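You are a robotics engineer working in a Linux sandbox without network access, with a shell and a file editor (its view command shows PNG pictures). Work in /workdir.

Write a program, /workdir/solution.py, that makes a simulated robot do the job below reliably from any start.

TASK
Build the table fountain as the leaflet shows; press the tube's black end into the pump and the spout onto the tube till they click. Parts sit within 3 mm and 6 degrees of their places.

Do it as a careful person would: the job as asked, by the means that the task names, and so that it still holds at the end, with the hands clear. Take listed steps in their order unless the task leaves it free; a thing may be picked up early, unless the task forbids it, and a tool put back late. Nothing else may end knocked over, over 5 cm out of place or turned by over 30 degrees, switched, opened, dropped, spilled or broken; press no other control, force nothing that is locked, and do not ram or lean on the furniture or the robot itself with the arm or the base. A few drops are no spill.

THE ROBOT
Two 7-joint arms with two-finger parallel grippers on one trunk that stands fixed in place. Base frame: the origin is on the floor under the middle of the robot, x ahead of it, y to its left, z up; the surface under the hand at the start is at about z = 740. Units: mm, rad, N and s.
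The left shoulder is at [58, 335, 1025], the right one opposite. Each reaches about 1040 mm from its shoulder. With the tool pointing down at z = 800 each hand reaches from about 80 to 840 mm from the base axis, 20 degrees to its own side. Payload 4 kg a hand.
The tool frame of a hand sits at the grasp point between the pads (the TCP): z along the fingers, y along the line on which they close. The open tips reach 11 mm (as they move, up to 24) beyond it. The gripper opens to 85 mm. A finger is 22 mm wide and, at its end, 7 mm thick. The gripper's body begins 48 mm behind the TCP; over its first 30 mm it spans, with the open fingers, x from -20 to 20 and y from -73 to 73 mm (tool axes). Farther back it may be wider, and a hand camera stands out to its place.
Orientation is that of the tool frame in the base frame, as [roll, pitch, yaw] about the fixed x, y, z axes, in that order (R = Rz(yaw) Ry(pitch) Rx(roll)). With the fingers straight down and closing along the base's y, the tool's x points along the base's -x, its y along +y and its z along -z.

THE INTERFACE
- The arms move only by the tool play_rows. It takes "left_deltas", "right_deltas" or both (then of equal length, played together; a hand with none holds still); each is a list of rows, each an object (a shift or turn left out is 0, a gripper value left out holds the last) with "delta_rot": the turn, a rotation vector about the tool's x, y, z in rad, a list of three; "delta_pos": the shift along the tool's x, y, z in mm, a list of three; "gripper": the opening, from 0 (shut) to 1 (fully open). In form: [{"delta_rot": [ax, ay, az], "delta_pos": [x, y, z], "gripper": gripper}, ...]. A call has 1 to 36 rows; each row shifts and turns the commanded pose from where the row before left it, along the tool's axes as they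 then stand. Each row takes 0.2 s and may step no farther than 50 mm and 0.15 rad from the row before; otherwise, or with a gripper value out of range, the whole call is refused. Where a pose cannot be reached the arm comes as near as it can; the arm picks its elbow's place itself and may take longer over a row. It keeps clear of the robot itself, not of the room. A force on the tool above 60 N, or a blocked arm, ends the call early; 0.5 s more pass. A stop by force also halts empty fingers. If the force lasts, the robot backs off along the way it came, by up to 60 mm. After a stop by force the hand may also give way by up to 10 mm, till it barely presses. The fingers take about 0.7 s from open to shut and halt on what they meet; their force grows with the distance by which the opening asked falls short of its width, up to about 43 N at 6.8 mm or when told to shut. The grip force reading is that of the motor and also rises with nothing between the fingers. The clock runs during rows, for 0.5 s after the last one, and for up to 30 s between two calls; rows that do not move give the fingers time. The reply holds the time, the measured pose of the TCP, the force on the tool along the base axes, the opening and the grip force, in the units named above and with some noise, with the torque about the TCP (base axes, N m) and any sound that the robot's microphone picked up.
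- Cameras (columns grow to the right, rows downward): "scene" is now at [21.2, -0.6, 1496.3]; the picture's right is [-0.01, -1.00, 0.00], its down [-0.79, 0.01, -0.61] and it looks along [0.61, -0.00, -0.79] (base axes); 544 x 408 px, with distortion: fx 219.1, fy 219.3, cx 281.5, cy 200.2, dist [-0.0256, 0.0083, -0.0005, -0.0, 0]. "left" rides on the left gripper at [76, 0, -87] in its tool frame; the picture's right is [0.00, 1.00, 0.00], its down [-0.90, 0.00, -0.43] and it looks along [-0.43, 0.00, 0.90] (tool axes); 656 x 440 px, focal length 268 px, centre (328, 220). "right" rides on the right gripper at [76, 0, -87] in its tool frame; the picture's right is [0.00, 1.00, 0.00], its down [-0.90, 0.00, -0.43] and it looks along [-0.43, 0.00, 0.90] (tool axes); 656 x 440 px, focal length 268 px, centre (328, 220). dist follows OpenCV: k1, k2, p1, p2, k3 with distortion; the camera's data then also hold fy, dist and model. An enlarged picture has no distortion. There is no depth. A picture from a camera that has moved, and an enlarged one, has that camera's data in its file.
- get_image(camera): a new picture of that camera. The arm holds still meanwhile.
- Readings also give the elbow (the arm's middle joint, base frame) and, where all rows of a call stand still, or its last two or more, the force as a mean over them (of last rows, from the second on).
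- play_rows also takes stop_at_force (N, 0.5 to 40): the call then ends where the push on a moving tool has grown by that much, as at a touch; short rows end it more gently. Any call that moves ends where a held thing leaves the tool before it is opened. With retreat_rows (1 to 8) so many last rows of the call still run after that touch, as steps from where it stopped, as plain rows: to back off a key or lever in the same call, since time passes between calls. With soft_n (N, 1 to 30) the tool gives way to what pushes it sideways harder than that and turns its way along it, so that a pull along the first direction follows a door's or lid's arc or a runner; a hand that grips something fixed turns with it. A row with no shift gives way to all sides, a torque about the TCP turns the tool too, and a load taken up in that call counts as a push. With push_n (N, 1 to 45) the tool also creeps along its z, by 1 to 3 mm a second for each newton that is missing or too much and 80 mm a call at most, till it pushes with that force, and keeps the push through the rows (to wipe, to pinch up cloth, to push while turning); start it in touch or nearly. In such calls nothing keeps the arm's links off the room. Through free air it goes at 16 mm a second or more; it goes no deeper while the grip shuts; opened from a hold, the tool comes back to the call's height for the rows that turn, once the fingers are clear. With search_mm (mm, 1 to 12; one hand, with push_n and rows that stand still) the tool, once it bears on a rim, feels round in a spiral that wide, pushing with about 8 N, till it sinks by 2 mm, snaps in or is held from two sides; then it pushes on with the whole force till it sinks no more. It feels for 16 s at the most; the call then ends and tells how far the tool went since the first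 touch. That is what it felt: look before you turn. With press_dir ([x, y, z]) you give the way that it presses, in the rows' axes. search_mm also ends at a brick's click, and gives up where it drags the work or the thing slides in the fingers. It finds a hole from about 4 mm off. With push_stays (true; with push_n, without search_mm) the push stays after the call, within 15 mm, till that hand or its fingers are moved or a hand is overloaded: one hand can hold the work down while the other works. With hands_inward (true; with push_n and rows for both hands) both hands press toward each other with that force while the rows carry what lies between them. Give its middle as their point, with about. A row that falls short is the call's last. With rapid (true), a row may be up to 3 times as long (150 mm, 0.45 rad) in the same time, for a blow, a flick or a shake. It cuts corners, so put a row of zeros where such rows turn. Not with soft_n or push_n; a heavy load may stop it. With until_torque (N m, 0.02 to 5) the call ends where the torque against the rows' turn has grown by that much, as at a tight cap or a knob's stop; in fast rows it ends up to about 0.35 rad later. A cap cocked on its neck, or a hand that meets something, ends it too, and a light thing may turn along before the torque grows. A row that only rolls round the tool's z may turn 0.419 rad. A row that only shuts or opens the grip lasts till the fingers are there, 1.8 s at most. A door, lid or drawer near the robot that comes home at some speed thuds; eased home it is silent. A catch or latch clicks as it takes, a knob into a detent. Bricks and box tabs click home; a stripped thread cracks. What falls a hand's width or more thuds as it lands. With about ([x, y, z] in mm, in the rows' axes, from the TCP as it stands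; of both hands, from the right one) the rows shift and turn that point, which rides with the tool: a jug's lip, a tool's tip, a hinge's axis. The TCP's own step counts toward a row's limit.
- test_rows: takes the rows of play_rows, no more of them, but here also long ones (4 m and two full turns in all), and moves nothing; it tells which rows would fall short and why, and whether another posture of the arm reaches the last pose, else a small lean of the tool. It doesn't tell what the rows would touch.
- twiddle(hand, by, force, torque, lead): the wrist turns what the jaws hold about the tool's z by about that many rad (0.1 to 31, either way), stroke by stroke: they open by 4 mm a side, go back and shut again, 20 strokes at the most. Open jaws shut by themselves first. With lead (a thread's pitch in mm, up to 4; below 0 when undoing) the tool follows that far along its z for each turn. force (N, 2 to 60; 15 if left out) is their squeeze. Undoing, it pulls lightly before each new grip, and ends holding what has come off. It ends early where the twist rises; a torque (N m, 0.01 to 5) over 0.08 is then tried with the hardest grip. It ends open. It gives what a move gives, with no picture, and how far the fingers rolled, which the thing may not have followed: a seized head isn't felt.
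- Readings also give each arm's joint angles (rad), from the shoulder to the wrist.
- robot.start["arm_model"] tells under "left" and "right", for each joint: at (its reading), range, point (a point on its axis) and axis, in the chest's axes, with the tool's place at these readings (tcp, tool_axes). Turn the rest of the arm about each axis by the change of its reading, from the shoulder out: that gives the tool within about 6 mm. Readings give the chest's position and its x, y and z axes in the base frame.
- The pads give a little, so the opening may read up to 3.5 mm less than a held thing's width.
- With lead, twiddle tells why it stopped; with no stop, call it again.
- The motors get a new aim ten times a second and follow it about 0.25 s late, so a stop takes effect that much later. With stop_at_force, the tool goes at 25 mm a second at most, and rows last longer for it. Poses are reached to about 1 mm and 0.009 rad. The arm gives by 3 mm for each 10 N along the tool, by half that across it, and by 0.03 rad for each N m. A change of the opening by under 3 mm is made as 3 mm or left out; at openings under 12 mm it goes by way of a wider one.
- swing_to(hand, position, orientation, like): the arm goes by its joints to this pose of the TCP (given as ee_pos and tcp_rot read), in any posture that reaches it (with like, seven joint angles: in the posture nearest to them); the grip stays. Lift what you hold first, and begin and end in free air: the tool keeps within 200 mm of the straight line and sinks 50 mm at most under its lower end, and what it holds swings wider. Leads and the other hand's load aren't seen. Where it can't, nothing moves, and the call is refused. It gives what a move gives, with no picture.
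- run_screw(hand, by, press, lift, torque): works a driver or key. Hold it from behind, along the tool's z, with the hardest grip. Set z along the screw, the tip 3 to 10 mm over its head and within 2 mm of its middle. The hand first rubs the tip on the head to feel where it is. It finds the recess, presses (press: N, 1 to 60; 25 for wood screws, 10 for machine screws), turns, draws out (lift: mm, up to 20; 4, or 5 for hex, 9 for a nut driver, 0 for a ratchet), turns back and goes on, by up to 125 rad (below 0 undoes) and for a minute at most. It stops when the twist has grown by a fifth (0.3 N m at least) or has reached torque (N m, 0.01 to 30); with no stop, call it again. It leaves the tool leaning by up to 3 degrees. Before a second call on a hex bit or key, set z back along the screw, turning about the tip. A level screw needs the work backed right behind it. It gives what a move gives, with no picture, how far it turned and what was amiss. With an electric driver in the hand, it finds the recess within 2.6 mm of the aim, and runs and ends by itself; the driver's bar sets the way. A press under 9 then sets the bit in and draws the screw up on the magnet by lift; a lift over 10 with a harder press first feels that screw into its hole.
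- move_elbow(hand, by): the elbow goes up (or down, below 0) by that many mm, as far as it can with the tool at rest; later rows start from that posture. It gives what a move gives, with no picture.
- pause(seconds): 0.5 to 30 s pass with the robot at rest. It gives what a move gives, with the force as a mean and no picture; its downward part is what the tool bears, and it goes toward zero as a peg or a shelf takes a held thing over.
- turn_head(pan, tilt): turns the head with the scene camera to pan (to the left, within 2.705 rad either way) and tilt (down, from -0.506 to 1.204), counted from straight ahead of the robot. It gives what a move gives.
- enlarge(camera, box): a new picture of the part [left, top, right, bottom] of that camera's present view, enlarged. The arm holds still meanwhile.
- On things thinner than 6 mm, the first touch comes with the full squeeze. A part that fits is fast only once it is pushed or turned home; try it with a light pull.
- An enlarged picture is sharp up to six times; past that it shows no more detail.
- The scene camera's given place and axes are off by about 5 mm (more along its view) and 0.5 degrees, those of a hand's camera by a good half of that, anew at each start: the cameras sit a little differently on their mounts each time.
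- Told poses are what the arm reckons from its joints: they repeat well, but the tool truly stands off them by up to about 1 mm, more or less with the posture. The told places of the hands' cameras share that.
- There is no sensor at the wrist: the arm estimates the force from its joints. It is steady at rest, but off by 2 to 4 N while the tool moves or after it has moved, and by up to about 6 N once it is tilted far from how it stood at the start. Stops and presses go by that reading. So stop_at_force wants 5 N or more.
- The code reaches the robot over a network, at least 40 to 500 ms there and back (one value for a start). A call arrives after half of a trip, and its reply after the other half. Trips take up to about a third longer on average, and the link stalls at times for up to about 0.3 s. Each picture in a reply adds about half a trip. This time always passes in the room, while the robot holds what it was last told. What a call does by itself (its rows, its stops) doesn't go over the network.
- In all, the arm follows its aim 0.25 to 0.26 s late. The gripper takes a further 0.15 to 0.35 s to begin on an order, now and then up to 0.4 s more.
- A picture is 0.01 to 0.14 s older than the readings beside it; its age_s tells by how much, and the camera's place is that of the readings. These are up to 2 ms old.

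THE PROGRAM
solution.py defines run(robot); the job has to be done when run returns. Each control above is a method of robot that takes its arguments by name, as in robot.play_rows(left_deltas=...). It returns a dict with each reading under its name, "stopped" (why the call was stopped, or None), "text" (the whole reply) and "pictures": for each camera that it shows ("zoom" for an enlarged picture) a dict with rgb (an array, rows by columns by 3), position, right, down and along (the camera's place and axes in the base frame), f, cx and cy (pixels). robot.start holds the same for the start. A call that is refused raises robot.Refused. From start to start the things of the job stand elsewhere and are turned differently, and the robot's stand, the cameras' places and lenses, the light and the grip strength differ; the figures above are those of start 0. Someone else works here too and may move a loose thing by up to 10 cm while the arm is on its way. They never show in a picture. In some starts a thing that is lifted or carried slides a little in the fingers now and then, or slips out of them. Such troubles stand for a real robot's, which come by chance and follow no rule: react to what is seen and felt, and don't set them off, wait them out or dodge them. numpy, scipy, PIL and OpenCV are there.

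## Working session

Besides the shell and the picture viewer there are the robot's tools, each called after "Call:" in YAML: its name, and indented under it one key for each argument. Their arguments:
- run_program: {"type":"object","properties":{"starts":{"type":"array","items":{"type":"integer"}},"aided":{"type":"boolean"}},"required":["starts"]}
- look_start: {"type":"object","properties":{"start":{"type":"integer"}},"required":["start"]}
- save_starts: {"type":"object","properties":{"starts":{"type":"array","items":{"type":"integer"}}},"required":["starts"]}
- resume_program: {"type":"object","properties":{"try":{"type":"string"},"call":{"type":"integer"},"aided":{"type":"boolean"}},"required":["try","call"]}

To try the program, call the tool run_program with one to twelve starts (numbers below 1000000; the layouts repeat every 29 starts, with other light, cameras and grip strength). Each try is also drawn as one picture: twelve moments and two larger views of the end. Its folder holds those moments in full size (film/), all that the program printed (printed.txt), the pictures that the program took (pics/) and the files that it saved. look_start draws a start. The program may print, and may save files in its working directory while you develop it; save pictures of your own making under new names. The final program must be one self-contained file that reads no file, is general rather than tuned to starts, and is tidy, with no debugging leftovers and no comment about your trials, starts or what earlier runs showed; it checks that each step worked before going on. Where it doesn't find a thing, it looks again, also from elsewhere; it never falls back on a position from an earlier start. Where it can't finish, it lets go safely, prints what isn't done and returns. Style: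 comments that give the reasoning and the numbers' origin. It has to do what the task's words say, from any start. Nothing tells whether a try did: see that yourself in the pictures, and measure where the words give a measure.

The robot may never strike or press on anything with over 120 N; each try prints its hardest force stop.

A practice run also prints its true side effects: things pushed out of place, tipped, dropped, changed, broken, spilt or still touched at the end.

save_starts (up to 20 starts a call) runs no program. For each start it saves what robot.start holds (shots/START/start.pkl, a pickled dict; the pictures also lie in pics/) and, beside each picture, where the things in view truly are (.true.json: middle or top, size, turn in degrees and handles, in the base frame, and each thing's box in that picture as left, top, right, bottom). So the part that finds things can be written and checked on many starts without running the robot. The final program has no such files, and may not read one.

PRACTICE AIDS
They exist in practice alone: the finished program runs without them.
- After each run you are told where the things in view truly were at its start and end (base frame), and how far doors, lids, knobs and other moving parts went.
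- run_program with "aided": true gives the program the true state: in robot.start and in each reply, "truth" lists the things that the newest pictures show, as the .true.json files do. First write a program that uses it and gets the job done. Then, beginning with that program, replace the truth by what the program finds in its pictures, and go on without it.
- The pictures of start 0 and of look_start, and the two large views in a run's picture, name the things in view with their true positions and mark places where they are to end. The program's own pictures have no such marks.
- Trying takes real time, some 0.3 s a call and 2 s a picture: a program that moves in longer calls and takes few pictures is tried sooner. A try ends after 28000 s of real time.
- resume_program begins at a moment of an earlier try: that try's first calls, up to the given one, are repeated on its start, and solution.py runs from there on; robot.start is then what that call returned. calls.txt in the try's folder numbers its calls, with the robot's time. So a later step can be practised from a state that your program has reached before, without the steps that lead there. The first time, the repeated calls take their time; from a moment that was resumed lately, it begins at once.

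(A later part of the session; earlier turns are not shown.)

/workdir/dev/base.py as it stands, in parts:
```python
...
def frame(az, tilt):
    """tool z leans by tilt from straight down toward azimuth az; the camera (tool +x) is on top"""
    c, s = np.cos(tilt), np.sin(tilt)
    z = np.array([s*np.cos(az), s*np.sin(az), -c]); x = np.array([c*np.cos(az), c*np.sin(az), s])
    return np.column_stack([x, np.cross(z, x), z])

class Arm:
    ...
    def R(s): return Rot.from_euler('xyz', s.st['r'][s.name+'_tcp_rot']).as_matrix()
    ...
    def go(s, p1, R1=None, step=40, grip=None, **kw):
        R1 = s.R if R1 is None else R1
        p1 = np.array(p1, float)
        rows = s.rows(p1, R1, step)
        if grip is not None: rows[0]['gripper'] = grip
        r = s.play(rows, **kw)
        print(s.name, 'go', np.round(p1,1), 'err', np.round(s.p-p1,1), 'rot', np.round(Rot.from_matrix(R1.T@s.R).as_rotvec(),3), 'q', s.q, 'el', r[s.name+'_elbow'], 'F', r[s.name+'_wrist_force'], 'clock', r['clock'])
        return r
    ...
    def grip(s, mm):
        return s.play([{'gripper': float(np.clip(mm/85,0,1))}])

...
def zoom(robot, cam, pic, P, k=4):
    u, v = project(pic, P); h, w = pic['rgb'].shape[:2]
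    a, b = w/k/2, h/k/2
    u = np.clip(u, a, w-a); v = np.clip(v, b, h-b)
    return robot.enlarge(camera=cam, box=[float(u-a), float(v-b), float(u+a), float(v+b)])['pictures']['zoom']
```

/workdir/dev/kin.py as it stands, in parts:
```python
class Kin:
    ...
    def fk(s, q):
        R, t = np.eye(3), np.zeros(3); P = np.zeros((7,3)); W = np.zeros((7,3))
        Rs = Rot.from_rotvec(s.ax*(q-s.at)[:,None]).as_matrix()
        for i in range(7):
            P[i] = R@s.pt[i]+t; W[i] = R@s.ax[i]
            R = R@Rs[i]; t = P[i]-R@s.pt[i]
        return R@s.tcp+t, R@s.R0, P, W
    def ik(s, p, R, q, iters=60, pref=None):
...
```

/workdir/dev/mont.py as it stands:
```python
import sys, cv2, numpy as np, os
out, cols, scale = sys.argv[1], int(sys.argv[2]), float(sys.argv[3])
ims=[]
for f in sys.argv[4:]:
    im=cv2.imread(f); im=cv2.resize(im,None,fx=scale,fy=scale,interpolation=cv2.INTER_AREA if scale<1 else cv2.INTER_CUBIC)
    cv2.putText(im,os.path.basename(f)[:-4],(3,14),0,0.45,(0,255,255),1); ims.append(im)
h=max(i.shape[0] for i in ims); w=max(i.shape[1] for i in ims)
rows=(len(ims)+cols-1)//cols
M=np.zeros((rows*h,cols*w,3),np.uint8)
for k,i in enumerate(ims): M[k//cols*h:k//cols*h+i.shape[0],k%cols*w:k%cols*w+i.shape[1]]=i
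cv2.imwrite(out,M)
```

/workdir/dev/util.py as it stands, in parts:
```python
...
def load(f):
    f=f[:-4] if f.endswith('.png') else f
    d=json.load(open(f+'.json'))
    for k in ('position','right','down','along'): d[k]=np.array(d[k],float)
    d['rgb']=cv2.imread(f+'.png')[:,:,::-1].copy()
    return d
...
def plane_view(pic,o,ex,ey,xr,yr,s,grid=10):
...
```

Call:
run_program:
  starts: [0]
  aided: true

```text
start 0: the program ran to its end; ended at 78 s after 55 calls; force stops 0; side effects: none; picture: runs/005_start0/film.png
truly, at the start (base frame, mm): cordless fountain pump middle [470.0, 156.0, 761.0], turned 94.0 degrees; pump cover middle [652.0, 216.0, 774.0], turned -85.0 degrees; large fountain dish middle [511.0, -250.0, 753.0], turned -100.0 degrees; white glazed bead middle [493.0, 45.0, 752.0], turned -11.0 degrees; middle fountain dish middle [706.0, -195.0, 753.0], turned -85.0 degrees; brown glazed bead middle [907.0, 270.0, 752.0], turned -127.0 degrees; small fountain dish middle [748.0, 179.0, 753.0], turned -90.0 degrees; blue glazed bead middle [574.0, 413.0, 752.0], turned 9.0 degrees; brass riser tube middle [748.0, 299.0, 847.0], turned 112.0 degrees; bud spout middle [414.0, 20.0, 758.0], turned -133.0 degrees; tube block middle [748.0, 299.0, 757.0], turned -68.0 degrees; fountain basin middle [680.0, 20.0, 765.0], turned -90.0 degrees
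truly, at the end (base frame, mm): cordless fountain pump middle [470.0, 156.0, 761.0], turned 94.0 degrees; pump cover middle [652.0, 216.0, 774.0], turned -85.0 degrees; large fountain dish middle [511.0, -250.0, 753.0], turned -100.0 degrees; white glazed bead middle [493.0, 45.0, 752.0], turned -11.0 degrees; middle fountain dish middle [706.0, -195.0, 753.0], turned -85.0 degrees; brown glazed bead middle [907.0, 270.0, 752.0], turned -127.0 degrees; small fountain dish middle [748.0, 179.0, 753.0], turned -90.0 degrees; blue glazed bead middle [574.0, 413.0, 752.0], turned 9.0 degrees; brass riser tube middle [748.0, 299.0, 847.0], turned 112.0 degrees; bud spout middle [414.0, 20.0, 758.0], turned -133.0 degrees; tube block middle [748.0, 299.0, 757.0], turned -68.0 degrees; middle mould piece middle [620.0, -458.0, 779.0], turned 80.0 degrees; fountain basin middle [680.0, 20.0, 765.0], turned -90.0 degrees; keyed mould end middle [580.0, -552.0, 779.0], turned -80.0 degrees; leaflet middle [949.0, 20.0, 873.0], turned -90.0 degrees
9 -0.737 -2.145] el [250.0, -171.9, 1365.1] F [-0.8, -0.3, 0.6] clock 51.9
right go [680.  20. 880.] err [ 0.7 -0.4  0.5] rot [-0.003  0.002 -0.007] q [ 0.574  0.77   0.272  1.553  1.883 -0.426 -1.709] el [310.0, -175.2, 1325.8] F [-1.6, -1.6, 0.2] clock 53.3
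right go [ 680.   20. 1020.] err [-0.8  0.4 -1.7] rot [-0.004 -0.005  0.004] q [ 0.737  0.621  0.56   1.388  2.206 -0.731 -2.157] el [248.0, -167.9, 1365.0] F [-0.6, -1.6, -0.4] clock 54.9
right go [ 500. -250. 1080.] err [ 0.6 -0.3  0.6] rot [-0.005  0.005 -0.002] q [-0.056  0.246  0.499  2.037  1.895 -1.33  -0.918] el [164.9, -342.1, 1432.1] F [-0.9, -0.7, 0.8] clock 57.2
left go [ 574.9  307.9 1020. ] err [ 0.2  0.5 -0.5] rot [-0.004  0.002  0.001] q [-1.328  1.651 -1.778  2.04   1.133  0.429  0.412] el [148.0, 741.0, 998.1] F [-0.8, 1.1, -0.7] clock 59.5
left go [574.9 307.9 830. ] err [ 0.1  0.1 -0.2] rot [-0.003  0.005  0.001] q [-1.398  2.014 -1.471  1.965  1.14   0.394  0.892] el [114.9, 709.2, 850.0] F [0.4, 1.6, -0.9] clock 61.1
left go [ 574.9  307.9 1020. ] err [ 0.  -1.   0.1] rot [ 0.005 -0.003 -0.002] q [-1.346  1.564 -1.698  2.051  1.004  0.326  0.506] el [142.0, 742.9, 1034.1] F [-2.3, -0.2, -1.2] clock 63.7
left go [ 652.  216. 1020.] err [-0.4 -0.4  0. ] rot [-0.002 -0.004  0.001] q [-0.789  0.956 -1.484  1.56   0.82   0.82   0.208] el [292.0, 578.9, 1273.1] F [-1.4, 0.2, 1.0] clock 65.6
left go [652. 216. 900.] err [0.8 0.8 0. ] rot [-0.002 -0.     0.001] q [-0.754  1.068 -1.276  1.716  0.997  0.548  0.131] el [320.1, 587.0, 1232.8] F [-1.2, 0.3, -0.2] clock 67.0
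left go [ 652.  216. 1020.] err [-0.7 -0.2  0.5] rot [ 0.003 -0.     0.001] q [-0.791  0.958 -1.491  1.566  0.833  0.819  0.195] el [291.0, 580.1, 1271.9] F [-1.2, 1.9, 0.2] clock 68.5
left go [ 669.2  192.9 1020. ] err [-0.1  0.2  1.1] rot [-0.     0.001 -0.001] q [ 0.452  0.457  0.255  2.199 -0.01  -0.723 -0.115] el [230.9, 253.0, 1402.1] F [-1.3, 0.8, -1.0] clock 71.4
left go [669.2 192.9 860. ] err [ 0.2 -0.4 -0.2] rot [ 0.002  0.    -0.002] q [ 0.408  0.925  0.199  2.229 -0.056 -1.211 -0.171] el [370.8, 201.0, 1276.9] F [-1.2, -0.2, -1.0] clock 73.7
left go [ 669.2  192.9 1020. ] err [ 0.2 -0.2 -0.3] rot [ 0.002  0.    -0.001] q [ 0.449  0.459  0.248  2.199 -0.016 -0.723 -0.108] el [232.0, 254.0, 1401.1] F [-1.1, 1.0, -1.3] clock 75.5
left go [ 680.  310. 1020.] err [ 0.1 -0.9 -0.5] rot [-0.002  0.     0.002] q [ 0.059  0.459  0.201  2.196  0.443 -0.787 -0.304] el [247.9, 324.0, 1401.0] F [-1.4, 0.6, -0.5] clock 77.4
```

```bash
cd /workdir; head -8 runs/005*/printed.txt | cut -c1-200; ls runs/005*/pics/*.png | xargs -n1 basename | tr '\n' ' '
```

```text
left swing [ 620  200 1050] err [-0.2 -0.2  0.6] q [ 0.972  0.278  0.686  2.15  -0.67  -0.276  0.347] el [132.9, 235.2, 1428.1] clock 7.8
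right swing [ 520 -150 1080] err [ 0.2  0.3 -0.1] q [-0.183  0.684  0.168  1.93   1.637 -1.731 -0.517] el [321.1, -384.0, 1350.1] clock 17.6
right go [ 540. -120. 1080.] err [-0.5 -0.7 -0.2] rot [-0.002 -0.002  0.008] q [-0.215  0.876 -0.024  1.71   1.656 -1.805 -0.571] el [375.0, -403.9, 1294.2] F [-3.3, -2.4, -0.4] clock 18.8
LP [ 619.9  200.1 1050.3] [[ 5.02750511e-01 -2.30112831e-03  8.64428498e-01]
 [-4.02208990e-03 -9.99991859e-01 -3.22758714e-04]
 [ 8.64422204e-01 -3.31454202e-03 -5.02755674e-01]]
000_left.png 000_right.png 000_scene.png 006_right.png 007_zoom.png 009_zoom.png 017_right.png 018_zoom.png 023_right.png 024_zoom.png 029_right.png 030_zoom.png 034_right.png 035_zoom.png 041_right.png 042_zoom.png 048_left.png 049_zoom.png 054_left.png 055_zoom.png 060_left.png 061_zoom.png 065_left.png 066_zoom.png 067_zoom.png 
```

```bash
cd /workdir; cat > /tmp/g.py <<'EOF'
exec(open('dev/util.py').read())
d='runs/005_start0/pics/'
p=np.array([619.9,200.1,1050.3]); R=np.array([[ 5.02750511e-01,-2.30112831e-03,8.64428498e-01],[-4.02208990e-03,-9.99991859e-01,-3.22758714e-04],[ 8.64422204e-01,-3.31454202e-03,-5.02755674e-01]])
a=plane_view(load(d+'007_zoom'),p,R[:,2],R[:,0],(-230,40),(-80,120),3.2)
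b=plane_view(load(d+'009_zoom'),p+R[:,1]*20,R[:,2],R[:,0],(-130,40),(-80,120),3.2)
cv2.imwrite('/tmp/m.png',np.hstack([a,b]))
EOF
python3 /tmp/g.py; cd runs/005*/pics;  python3 /workdir/dev/mont.py /tmp/m2.png 3 0.85 018_zoom.png 024_zoom.png 030_zoom.png 035_zoom.png 042_zoom.png 049_zoom.png 055_zoom.png 061_zoom.png 066_zoom.png
```

```text
(no output)
```

View /tmp/m.png

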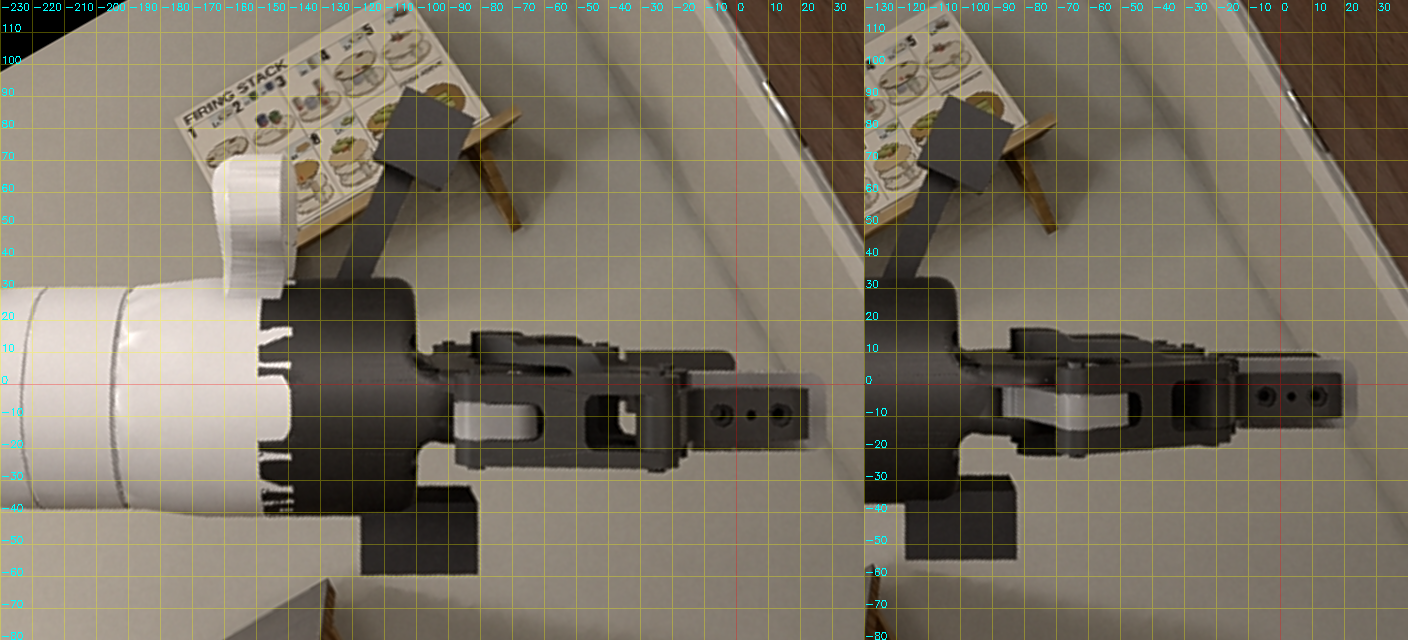

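View /tmp/m2.png

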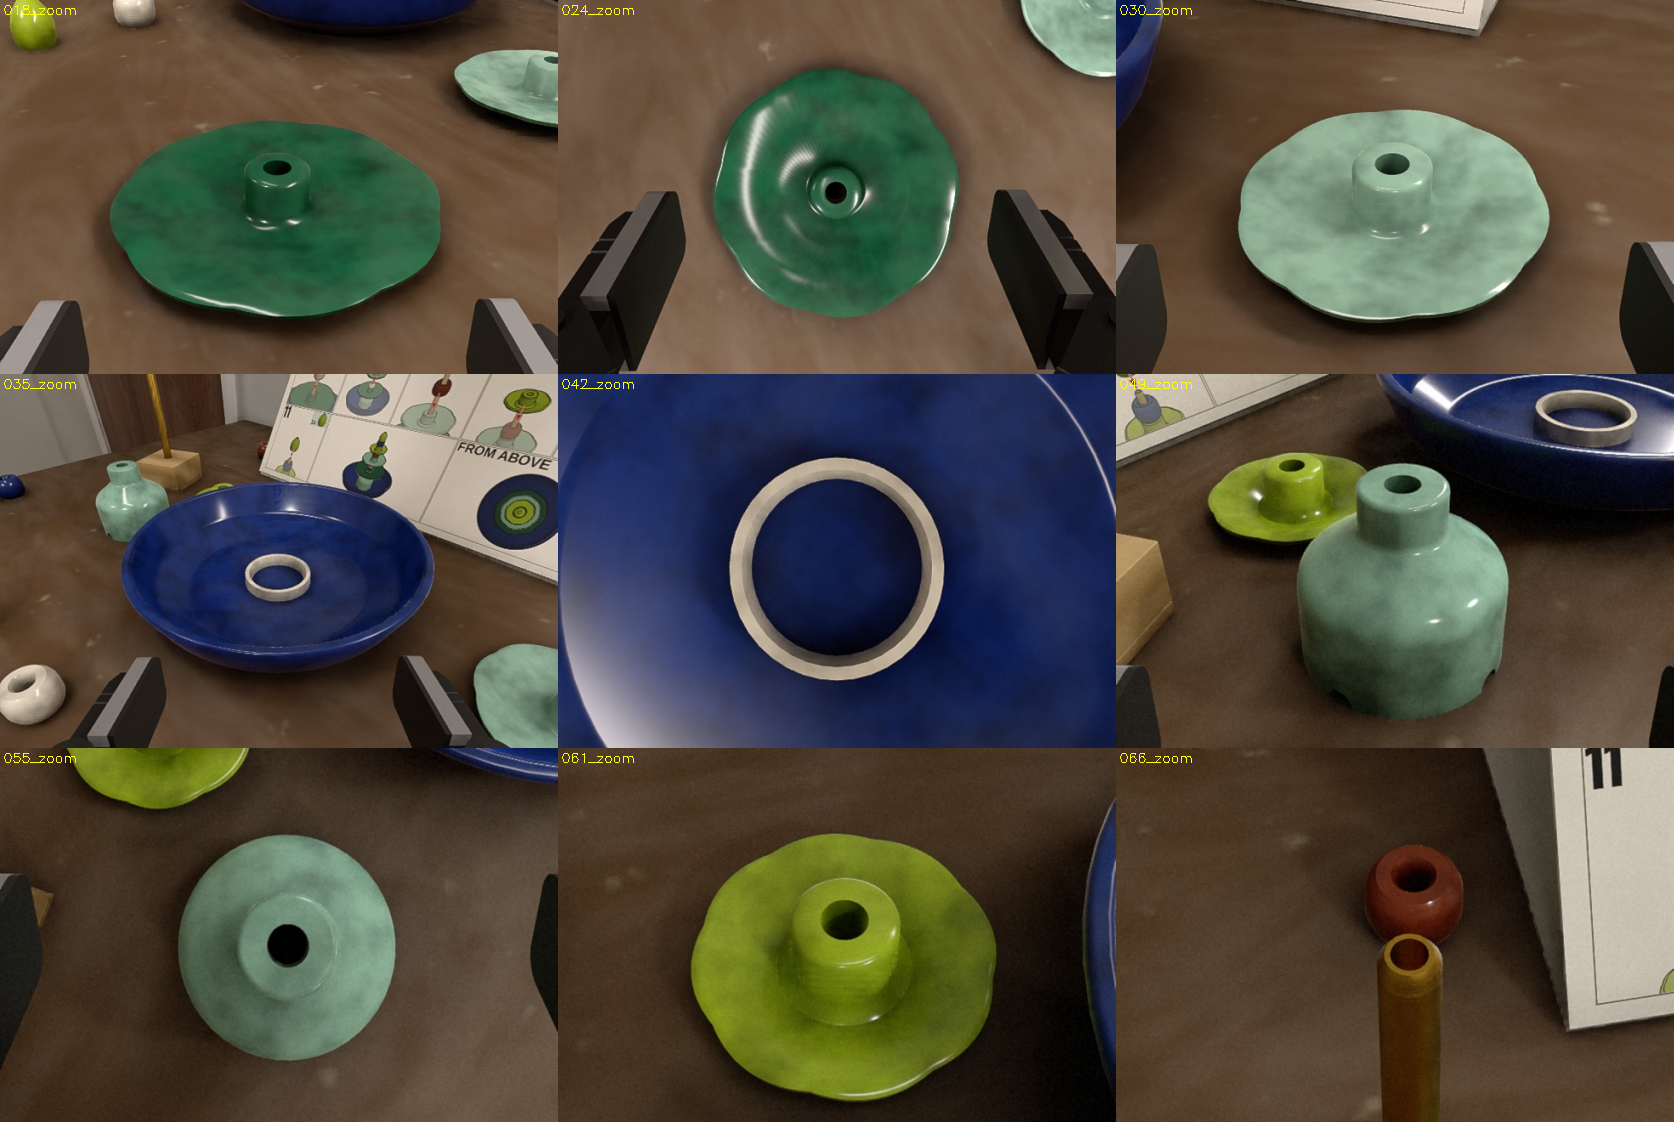

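```bash
cd /workdir; cat > /tmp/g.py <<'EOF'
exec(open('dev/util.py').read())
d='runs/005_start0/pics/'; e='runs/004_start0/pics/'
def top(f,c,r=25,s=8):
    return plane_view(load(f),c,[1,0,0],[0,1,0],(-r,r),(-r,r),200/r,5)
def side(f,c,r=40):
    pic=load(f); c=np.array(c,float); h=c-pic['position']; h[2]=0; h/=np.linalg.norm(h)
    return plane_view(pic,c,np.cross(h,[0,0,1]),[0,0,1],(-r,r),(-5,2*r-5),200/r,5)
A=[top(d+'024_zoom',[511,-250,766]),top(d+'030_zoom',[706,-195,766]),top(d+'061_zoom',[748,179,766]),top(d+'055_zoom',[652,216,808])]
B=[top(d+'042_zoom',[680,20,756],32),top(e+'021_zoom',[470,156,782]),top(e+'025_zoom',[493,45,764]),top(d+'066_zoom',[748,299,948],10)]
C=[side(d+'049_zoom',[652,216,740]),side(d+'030_zoom',[706,-195,740],25),side(e+'021_zoom',[470,156,740],30),side(e+'030_zoom',[414,20,740],25)]
cv2.imwrite('/tmp/m.png',np.vstack([np.hstack([i[:400,:400] for i in X]) for X in (A,B,C)]))
EOF
python3 /tmp/g.py
```

```text
(no output)
```

View /tmp/m.png

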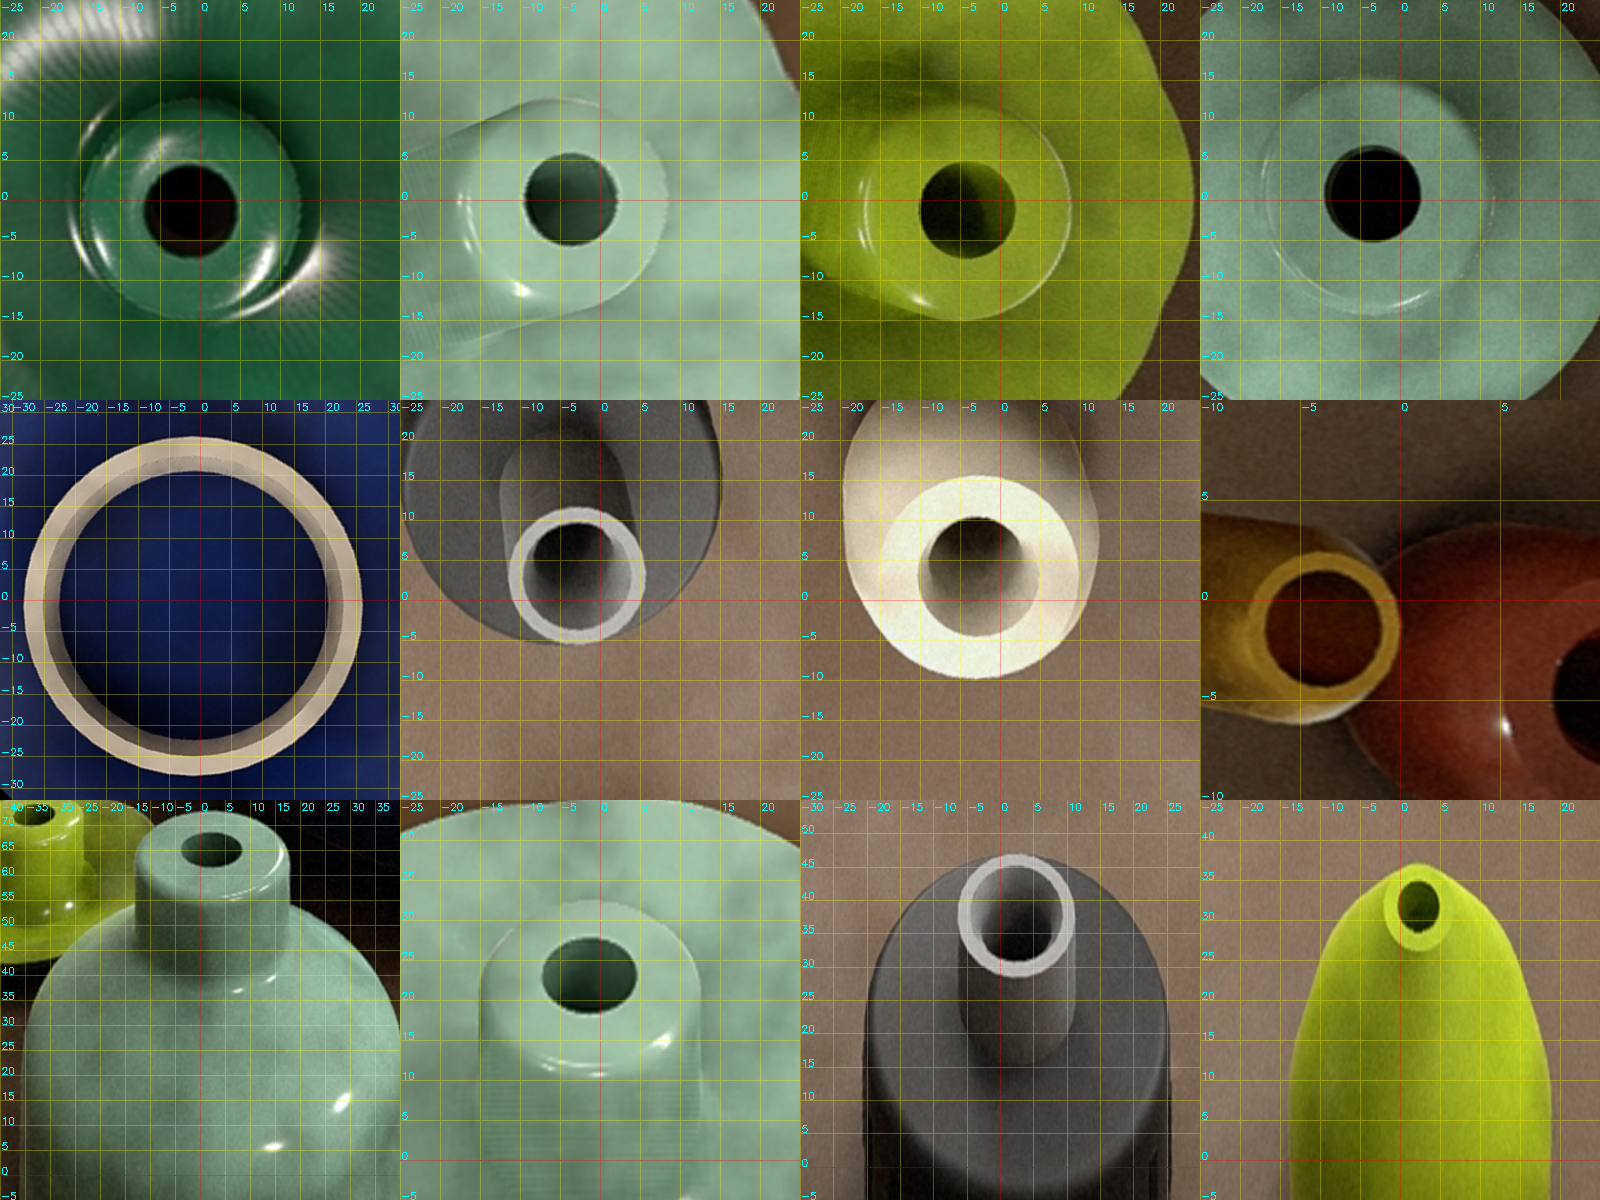

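```bash
cd /workdir; cat > /tmp/k2.py <<'EOF'
exec(open('dev/base.py').read()); exec(open('dev/kin.py').read())
import pickle,re
np.set_printoptions(precision=2, suppress=True, linewidth=150)
d = pickle.load(open('shots/0/start.pkl','rb'))
K = {h: Kin(d['arm_model'][h], d['chest position'], d['chest axes']) for h in ('left','right')}
for run in ('004','005'):
  last={}
  for l in open(f'runs/{run}_start0/printed.txt'):
    m=re.match(r'(left|right) (go|swing) .* q \[(.*?)\] el',l)
    if not m: continue
    h=m[1]; q=np.array(m[3].split(),float)
    if m[2]=='go' and h in last:
        k=K[h]; p0,R0,_,_=k.fk(last[h]); p1,R1,P1,_=k.fk(q)
        w=Rot.from_matrix(R0.T@R1).as_rotvec(); qq=last[h]
        for t in np.linspace(0,1,21)[1:]:
            n=k.ik(p0+(p1-p0)*t,R0@Rot.from_rotvec(w*t).as_matrix(),qq)
            if n is None: break
            qq=n
        print(h,q,qq-q, k.fk(qq)[2][3]-P1[3])
    last[h]=q
EOF
python3 /tmp/k2.py
```

```text
right [ 0.36  0.58  0.51  1.73  1.62 -1.63 -0.87] [-0.01 -0.   -0.01 -0.    0.    0.01 -0.  ] [-0.17 -2.16  0.57]
right [ 0.2   0.28  0.82  2.04  1.86 -1.43 -0.9 ] [-0.   -0.   -0.01  0.    0.    0.   -0.  ] [-0.44 -0.58  0.16]
left [-0.52  0.59  0.02  2.    2.05 -1.46 -0.52] [ 0.22  0.01  0.31  0.01 -0.06 -0.15  0.07] [ 26.83 -44.2   -4.  ]
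left [-0.53  1.01 -0.    2.    1.97 -1.27 -0.12] [ 0.01 -0.    0.01  0.   -0.   -0.01  0.  ] [ 1.01 -1.72  0.05]
left [-0.27  0.56 -0.12  2.06  1.79 -1.21 -0.56] [-0.01  0.   -0.01  0.    0.    0.   -0.  ] [-0.3   1.32 -0.07]
left [-0.27  1.02 -0.11  2.06  1.64 -1.14 -0.07] [-0.  0. -0.  0.  0.  0. -0.] [-0.27  1.23 -0.14]
left [-0.3   0.47 -0.18  2.33  1.68 -1.15 -0.38] [ 0.02 -0.    0.02  0.   -0.   -0.01  0.  ] [ 0.53 -3.39  0.28]
left [-0.25  1.04 -0.12  2.31  1.5  -1.13  0.23] [-0.01  0.   -0.02 -0.    0.    0.02  0.  ] [-1.    5.1  -0.71]
left [-0.94  1.07 -1.    2.53  0.56 -0.66  0.83] [ 0.58 -0.28  0.89 -0.    0.58 -0.55 -0.62] [  68.91 -191.41   90.24]
left [-0.95  1.1  -1.02  2.53  0.51 -0.65  0.88] [ 0.02 -0.02  0.03  0.    0.05 -0.02 -0.05] [ 1.98 -7.14  8.84]
right [-0.21  0.88 -0.02  1.71  1.66 -1.8  -0.57] [ 0.06 -0.    0.09  0.   -0.04 -0.06  0.  ] [ 3.63 18.19  0.13]
right [-0.23  0.24  0.29  2.03  1.92 -1.28 -0.94] [ 0.01  0.    0.02  0.   -0.   -0.    0.  ] [ 0.65  1.19 -0.07]
left [-1.13  0.81 -1.25  1.8   1.15  0.14 -0.33] [ 0.36 -0.31  0.72  0.01  0.5  -0.53 -0.76] [  20.19 -133.36   76.98]
right [-0.65  0.73  0.27  1.86  2.   -1.81 -0.42] [ 0.    0.    0.01  0.   -0.   -0.    0.  ] [ 0.95  0.82 -0.22]
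right [-0.68  1.25  0.21  1.75  1.96 -1.64 -0.06] [ 0.01  0.    0.01  0.   -0.   -0.01  0.  ] [ 1.87  2.   -0.5 ]
right [-0.65  0.72  0.25  1.86  2.01 -1.8  -0.43] [ 0.01  0.    0.01  0.   -0.   -0.    0.  ] [ 1.2   1.15 -0.2 ]
right [ 0.09  0.3   0.33  1.74  2.46 -1.16 -1.39] [ 0.  0.  0.  0. -0. -0.  0.] [ 0.09  0.4  -0.03]
right [ 0.03  0.48  0.27  1.94  2.26 -0.89 -1.08] [-0.   -0.   -0.01 -0.    0.    0.   -0.  ] [-0.21 -0.82  0.11]
right [ 0.1   0.29  0.34  1.75  2.45 -1.14 -1.39] [-0.01 -0.   -0.01  0.    0.    0.   -0.  ] [-0.21 -0.69  0.07]
right [ 0.07  0.54  0.14  2.48  0.41 -1.3  -0.11] [ 0.05  0.    0.06  0.    0.01 -0.01 -0.03] [ 0.4 10.6 -0.7]
right [ 0.05  1.26  0.09  2.36  0.35 -1.88  0.08] [ 0.    0.    0.01  0.   -0.   -0.   -0.01] [-0.    1.86 -0.23]
right [ 0.06  0.54  0.13  2.47  0.43 -1.29 -0.12] [ 0.    0.    0.01  0.    0.   -0.   -0.  ] [ 0.05  0.87 -0.05]
right [ 0.1   0.47  0.05  2.36  0.81 -1.1  -0.26] [-0.01  0.   -0.01 -0.   -0.    0.    0.  ] [ 0.09 -1.79  0.02]
right [ 0.1   1.11  0.05  2.31  0.69 -1.56  0.14] [ 0.  0.  0.  0. -0. -0. -0.] [-0.09  1.46 -0.09]
right [ 0.09  0.47  0.04  2.35  0.82 -1.1  -0.24] [ 0.01 -0.    0.01  0.    0.   -0.   -0.  ] [-0.15  1.62  0.02]
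right [ 0.72  0.62  0.55  1.39  2.2  -0.74 -2.15] [-0.14 -0.03 -0.24 -0.01  0.19  0.08 -0.11] [ 10.39 -32.59   7.51]
right [ 0.57  0.77  0.27  1.55  1.88 -0.43 -1.71] [ 0.01  0.    0.02  0.   -0.01 -0.01  0.  ] [-1.06  2.52 -0.43]
right [ 0.74  0.62  0.56  1.39  2.21 -0.73 -2.16] [-0.01 -0.   -0.02  0.    0.01  0.01 -0.01] [ 0.57 -2.19  0.71]
right [-0.06  0.25  0.5   2.04  1.9  -1.33 -0.92] [ 0.01  0.    0.02  0.   -0.   -0.    0.  ] [ 0.79  1.35 -0.16]
left [-1.33  1.65 -1.78  2.04  1.13  0.43  0.41] [ 0.    0.01 -0.01  0.    0.01  0.01 -0.01] [ 0.7  -0.37 -3.05]
left [-1.4   2.01 -1.47  1.97  1.14  0.39  0.89] [-0.    0.07 -0.07  0.    0.12  0.09 -0.09] [ -3.32 -13.22 -27.11]
left [-1.35  1.56 -1.7   2.05  1.    0.33  0.51] [-0.   -0.01  0.01  0.   -0.02 -0.01  0.02] [-0.56  0.01  3.64]
left [-0.79  0.96 -1.48  1.56  0.82  0.82  0.21] [-0.    0.01 -0.01 -0.    0.01  0.01 -0.01] [ 1.22  1.51 -2.68]
left [-0.75  1.07 -1.28  1.72  1.    0.55  0.13] [-0.  0. -0.  0.  0.  0. -0.] [ 0.03  0.18 -0.27]
left [-0.79  0.96 -1.49  1.57  0.83  0.82  0.2 ] [ 0.   -0.01  0.01  0.   -0.01 -0.01  0.01] [-1.03 -1.23  2.19]
left [ 0.45  0.46  0.26  2.2  -0.01 -0.72 -0.12] [-0.14 -0.   -0.18 -0.   -0.08 -0.    0.12] [ 6.26 25.02  1.37]
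left [ 0.41  0.93  0.2   2.23 -0.06 -1.21 -0.17] [ 0.01  0.    0.01  0.    0.    0.   -0.01] [-1.   -3.34 -0.49]
left [ 0.45  0.46  0.25  2.2  -0.02 -0.72 -0.11] [-0.01 -0.   -0.01  0.   -0.   -0.    0.01] [0.26 1.25 0.14]
left [ 0.06  0.46  0.2   2.2   0.44 -0.79 -0.3 ] [ 0.01  0.    0.02  0.    0.   -0.   -0.01] [ 0.22 -2.22 -0.15]
```

```bash
cd /workdir && cat > dev/e3.py <<'EOF'
def run(robot):
    st = {'r': robot.start}
    L, Rr = Arm(robot,'left',st), Arm(robot,'right',st)
    T = {t['name']: np.array(t['centre']) for t in robot.start['truth']}
    D = np.radians
    B = T['fountain basin']
    def show(r, names):
        print('   |', r['stopped'], '|', [l for l in r['text'].split('\n') if not l.startswith(('left_','right_','chest','head','clock'))], r['left_grip_width'], r['left_grip_force'], r['left_wrist_force'])
    def truth(names):
        r = robot.get_image(camera='scene')
        for t in r['truth']:
            if any(n in t['name'] for n in names): print('   TRUTH', t['name'], t['centre'], t['tilt'], t['foot_top_z'])
    def hv(az): return np.array([np.cos(D(az)), np.sin(D(az)), 0])
    def tcp(c, z, az, a): p = c - a*hv(az); p[2]=z; return p
    def pics(P):
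        robot.get_image(camera='left')
        pic = robot.get_image(camera='right')['pictures']['right']
        zoom(robot,'right',pic,P,3)
    L.go([500,268,1080], frame(D(90),0)); L.go([520,200,1080], frame(D(-40),D(30)))
    Rr.go([450,-250,1080], frame(D(-90),0)); Rr.go([520,-200,1050], frame(D(60),D(50)))
    Rr.go([580,-130,880], frame(D(60),D(75)))
    # pump
    c = T['cordless fountain pump']; F = frame(D(-40),D(30))
    L.go(tcp(c,860,-40,6),F,grip=62/85); L.go(tcp(c,740+13+25,-40,6),F,stop_at_force=8)
    r=L.grip(0); show(r,0); robot.get_image(camera='left')
    L.go(tcp(c,880,-40,6),F); L.go(tcp(B,880,-40,6),F); L.go(tcp(B,805,-40,6),F); L.go(tcp(B,805,-40,6),F)
    pics(B+[0,0,10])
    r=L.go(tcp(B,775,-40,6),F,stop_at_force=7,step=3); show(r,0)
    L.grip(60); L.go(tcp(B,1000,-40,6),F); truth(['pump','basin'])
    # tube
    c = T['brass riser tube']; F = frame(D(-20),D(55))
    L.go(tcp(c,1000,-20,90),F,grip=40/85); L.go(tcp(c,890,-20,60),F); L.go(tcp(c,890,-20,6),F)
    r=L.grip(0); show(r,0); robot.get_image(camera='left')
    L.go(tcp(c,990,-20,6),F,step=10); truth(['tube']); F=frame(D(-30),D(55))
    L.go(tcp(B,990,-30,6),F); L.go(tcp(B,945,-30,6),F); L.go(tcp(B,945,-30,6),F)
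    pics(B+[0,0,30])
    r=L.go(tcp(B,905,-30,6),F,stop_at_force=8,step=2); show(r,0); truth(['tube','pump']); pics(B+[0,0,30])
    for k in range(6):
        r=L.go(L.p-[0,0,2],F,step=1); show(r,0)
        if 'click' in r['text']: break
    truth(['tube','pump']); pics(B+[0,0,30])
    L.grip(40); L.go(tcp(B,L.p[2],-30,60),F); L.go(tcp(B,1050,-30,60),F); truth(['tube','pump'])
EOF
cat dev/base.py dev/e3.py > solution.py
```

```text
(no output)
```

Call:
run_program:
  starts: [0]
  aided: true

```text
start 0: the program ran to its end; ended at 51 s after 59 calls; force stops 0; side effects: none; picture: runs/006_start0/film.png
truly, at the start (base frame, mm): cordless fountain pump middle [470.0, 156.0, 761.0], turned 94.0 degrees; pump cover middle [652.0, 216.0, 774.0], turned -85.0 degrees; large fountain dish middle [511.0, -250.0, 753.0], turned -100.0 degrees; white glazed bead middle [493.0, 45.0, 752.0], turned -11.0 degrees; middle fountain dish middle [706.0, -195.0, 753.0], turned -85.0 degrees; brown glazed bead middle [907.0, 270.0, 752.0], turned -127.0 degrees; small fountain dish middle [748.0, 179.0, 753.0], turned -90.0 degrees; blue glazed bead middle [574.0, 413.0, 752.0], turned 9.0 degrees; brass riser tube middle [748.0, 299.0, 847.0], turned 112.0 degrees; bud spout middle [414.0, 20.0, 758.0], turned -133.0 degrees; tube block middle [748.0, 299.0, 757.0], turned -68.0 degrees; fountain basin middle [680.0, 20.0, 765.0], turned -90.0 degrees
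truly, at the end (base frame, mm): cordless fountain pump middle [470.0, 156.0, 761.0], turned 94.0 degrees; pump cover middle [652.0, 216.0, 774.0], turned -85.0 degrees; large fountain dish middle [511.0, -250.0, 753.0], turned -100.0 degrees; white glazed bead middle [493.0, 45.0, 752.0], turned -11.0 degrees; middle fountain dish middle [706.0, -195.0, 753.0], turned -85.0 degrees; brown glazed bead middle [907.0, 270.0, 752.0], turned -127.0 degrees; small fountain dish middle [748.0, 179.0, 753.0], turned -90.0 degrees; blue glazed bead middle [574.0, 413.0, 752.0], turned 9.0 degrees; brass riser tube middle [748.0, 299.0, 847.0], turned 112.0 degrees; bud spout middle [414.0, 20.0, 758.0], turned -133.0 degrees; fountain basin middle [680.0, 20.0, 765.0], turned -90.0 degrees; tube block middle [748.0, 299.0, 757.0], turned -68.0 degrees; middle mould piece middle [620.0, -458.0, 779.0], turned 80.0 degrees
-0.8, -1.4, 0.6] clock 45.5
   | None | ['left hand out of reach, approached as far as the arm can: row 1 (row 1: joint 6, 7 at its end (1 is at the shoulder); short by 1.0 mm and 0.105 rad)', "left joints allow a turn about the tool's z of: [0.0, -6.283]"] 0.0 34.6 [-0.8, -1.4, 0.6]
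left go [486.1 204.1 991. ] err [-1.2 -0.3  0.7] rot [ 0.869 -0.096 -1.871] q [-0.286  1.203 -2.033  1.892  1.452  2.049  3.056] el [430.1, 455.2, 1181.0] F [-1.4, 0.1, -1.6] clock 46.2
   | None | ['left hand out of reach, approached as far as the arm can: row 1 (row 1: joint 6, 7 at its end (1 is at the shoulder); short by 1.0 mm and 0.122 rad)', "left joints allow a turn about the tool's z of: [0.0, -6.283]"] 0.0 34.2 [-1.4, 0.1, -1.6]
left go [484.9 203.8 989.7] err [-1.  -0.2  2.2] rot [ 0.853 -0.094 -1.861] q [-0.29   1.203 -2.037  1.906  1.456  2.044  3.06 ] el [430.1, 455.9, 1182.0] F [-0.7, 0.2, 0.0] clock 47.0
   | None | ['left hand out of reach, approached as far as the arm can: row 1 (row 1: joint 6, 7 at its end (1 is at the shoulder); short by 1.0 mm and 0.122 rad)', "left joints allow a turn about the tool's z of: [0.0, -6.283]"] 0.0 34.6 [-0.7, 0.2, 0.0]
left go [483.9 203.6 989.9] err [-1.2 -1.   1.1] rot [ 0.855 -0.095 -1.848] q [-0.284  1.201 -2.033  1.909  1.454  2.046  3.063] el [431.0, 453.1, 1182.1] F [-1.4, 0.1, 1.0] clock 47.8
   | None | ['left hand out of reach, approached as far as the arm can: row 1 (row 1: joint 6, 7 at its end (1 is at the shoulder); short by 1.0 mm and 0.122 rad)', "left joints allow a turn about the tool's z of: [0.0, -6.283]"] 0.0 34.5 [-1.4, 0.1, 1.0]
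   TRUTH cordless fountain pump [470.0, 156.0, 761.0] 0 [740.0, 782.0]
   TRUTH pump cover [652.0, 216.0, 774.0] 0 [740.0, 808.0]
   TRUTH brass riser tube [748.0, 299.0, 847.0] 0 [746.0, 948.0]
   TRUTH tube block [748.0, 299.0, 757.0] 0 [740.0, 774.0]
left go [628.  50. 991.] err [-145.3  152.7    0. ] rot [ 0.85  -0.085 -1.848] q [-0.284  1.199 -2.032  1.918  1.459  2.044  3.056] el [430.1, 453.0, 1183.1] F [-0.8, 0.2, -0.8] clock 50.3
left go [ 628.   50. 1050.] err [-145.5  151.4  -58.9] rot [ 0.85  -0.086 -1.836] q [-0.278  1.197 -2.026  1.916  1.459  2.046  3.063] el [431.0, 450.9, 1184.1] F [-1.4, -0.1, -0.6] clock 51.1
   TRUTH cordless fountain pump [470.0, 156.0, 761.0] 0 [740.0, 782.0]
   TRUTH pump cover [652.0, 216.0, 774.0] 0 [740.0, 808.0]
   TRUTH brass riser tube [748.0, 299.0, 847.0] 0 [746.0, 948.0]
   TRUTH tube block [748.0, 299.0, 757.0] 0 [740.0, 774.0]
```

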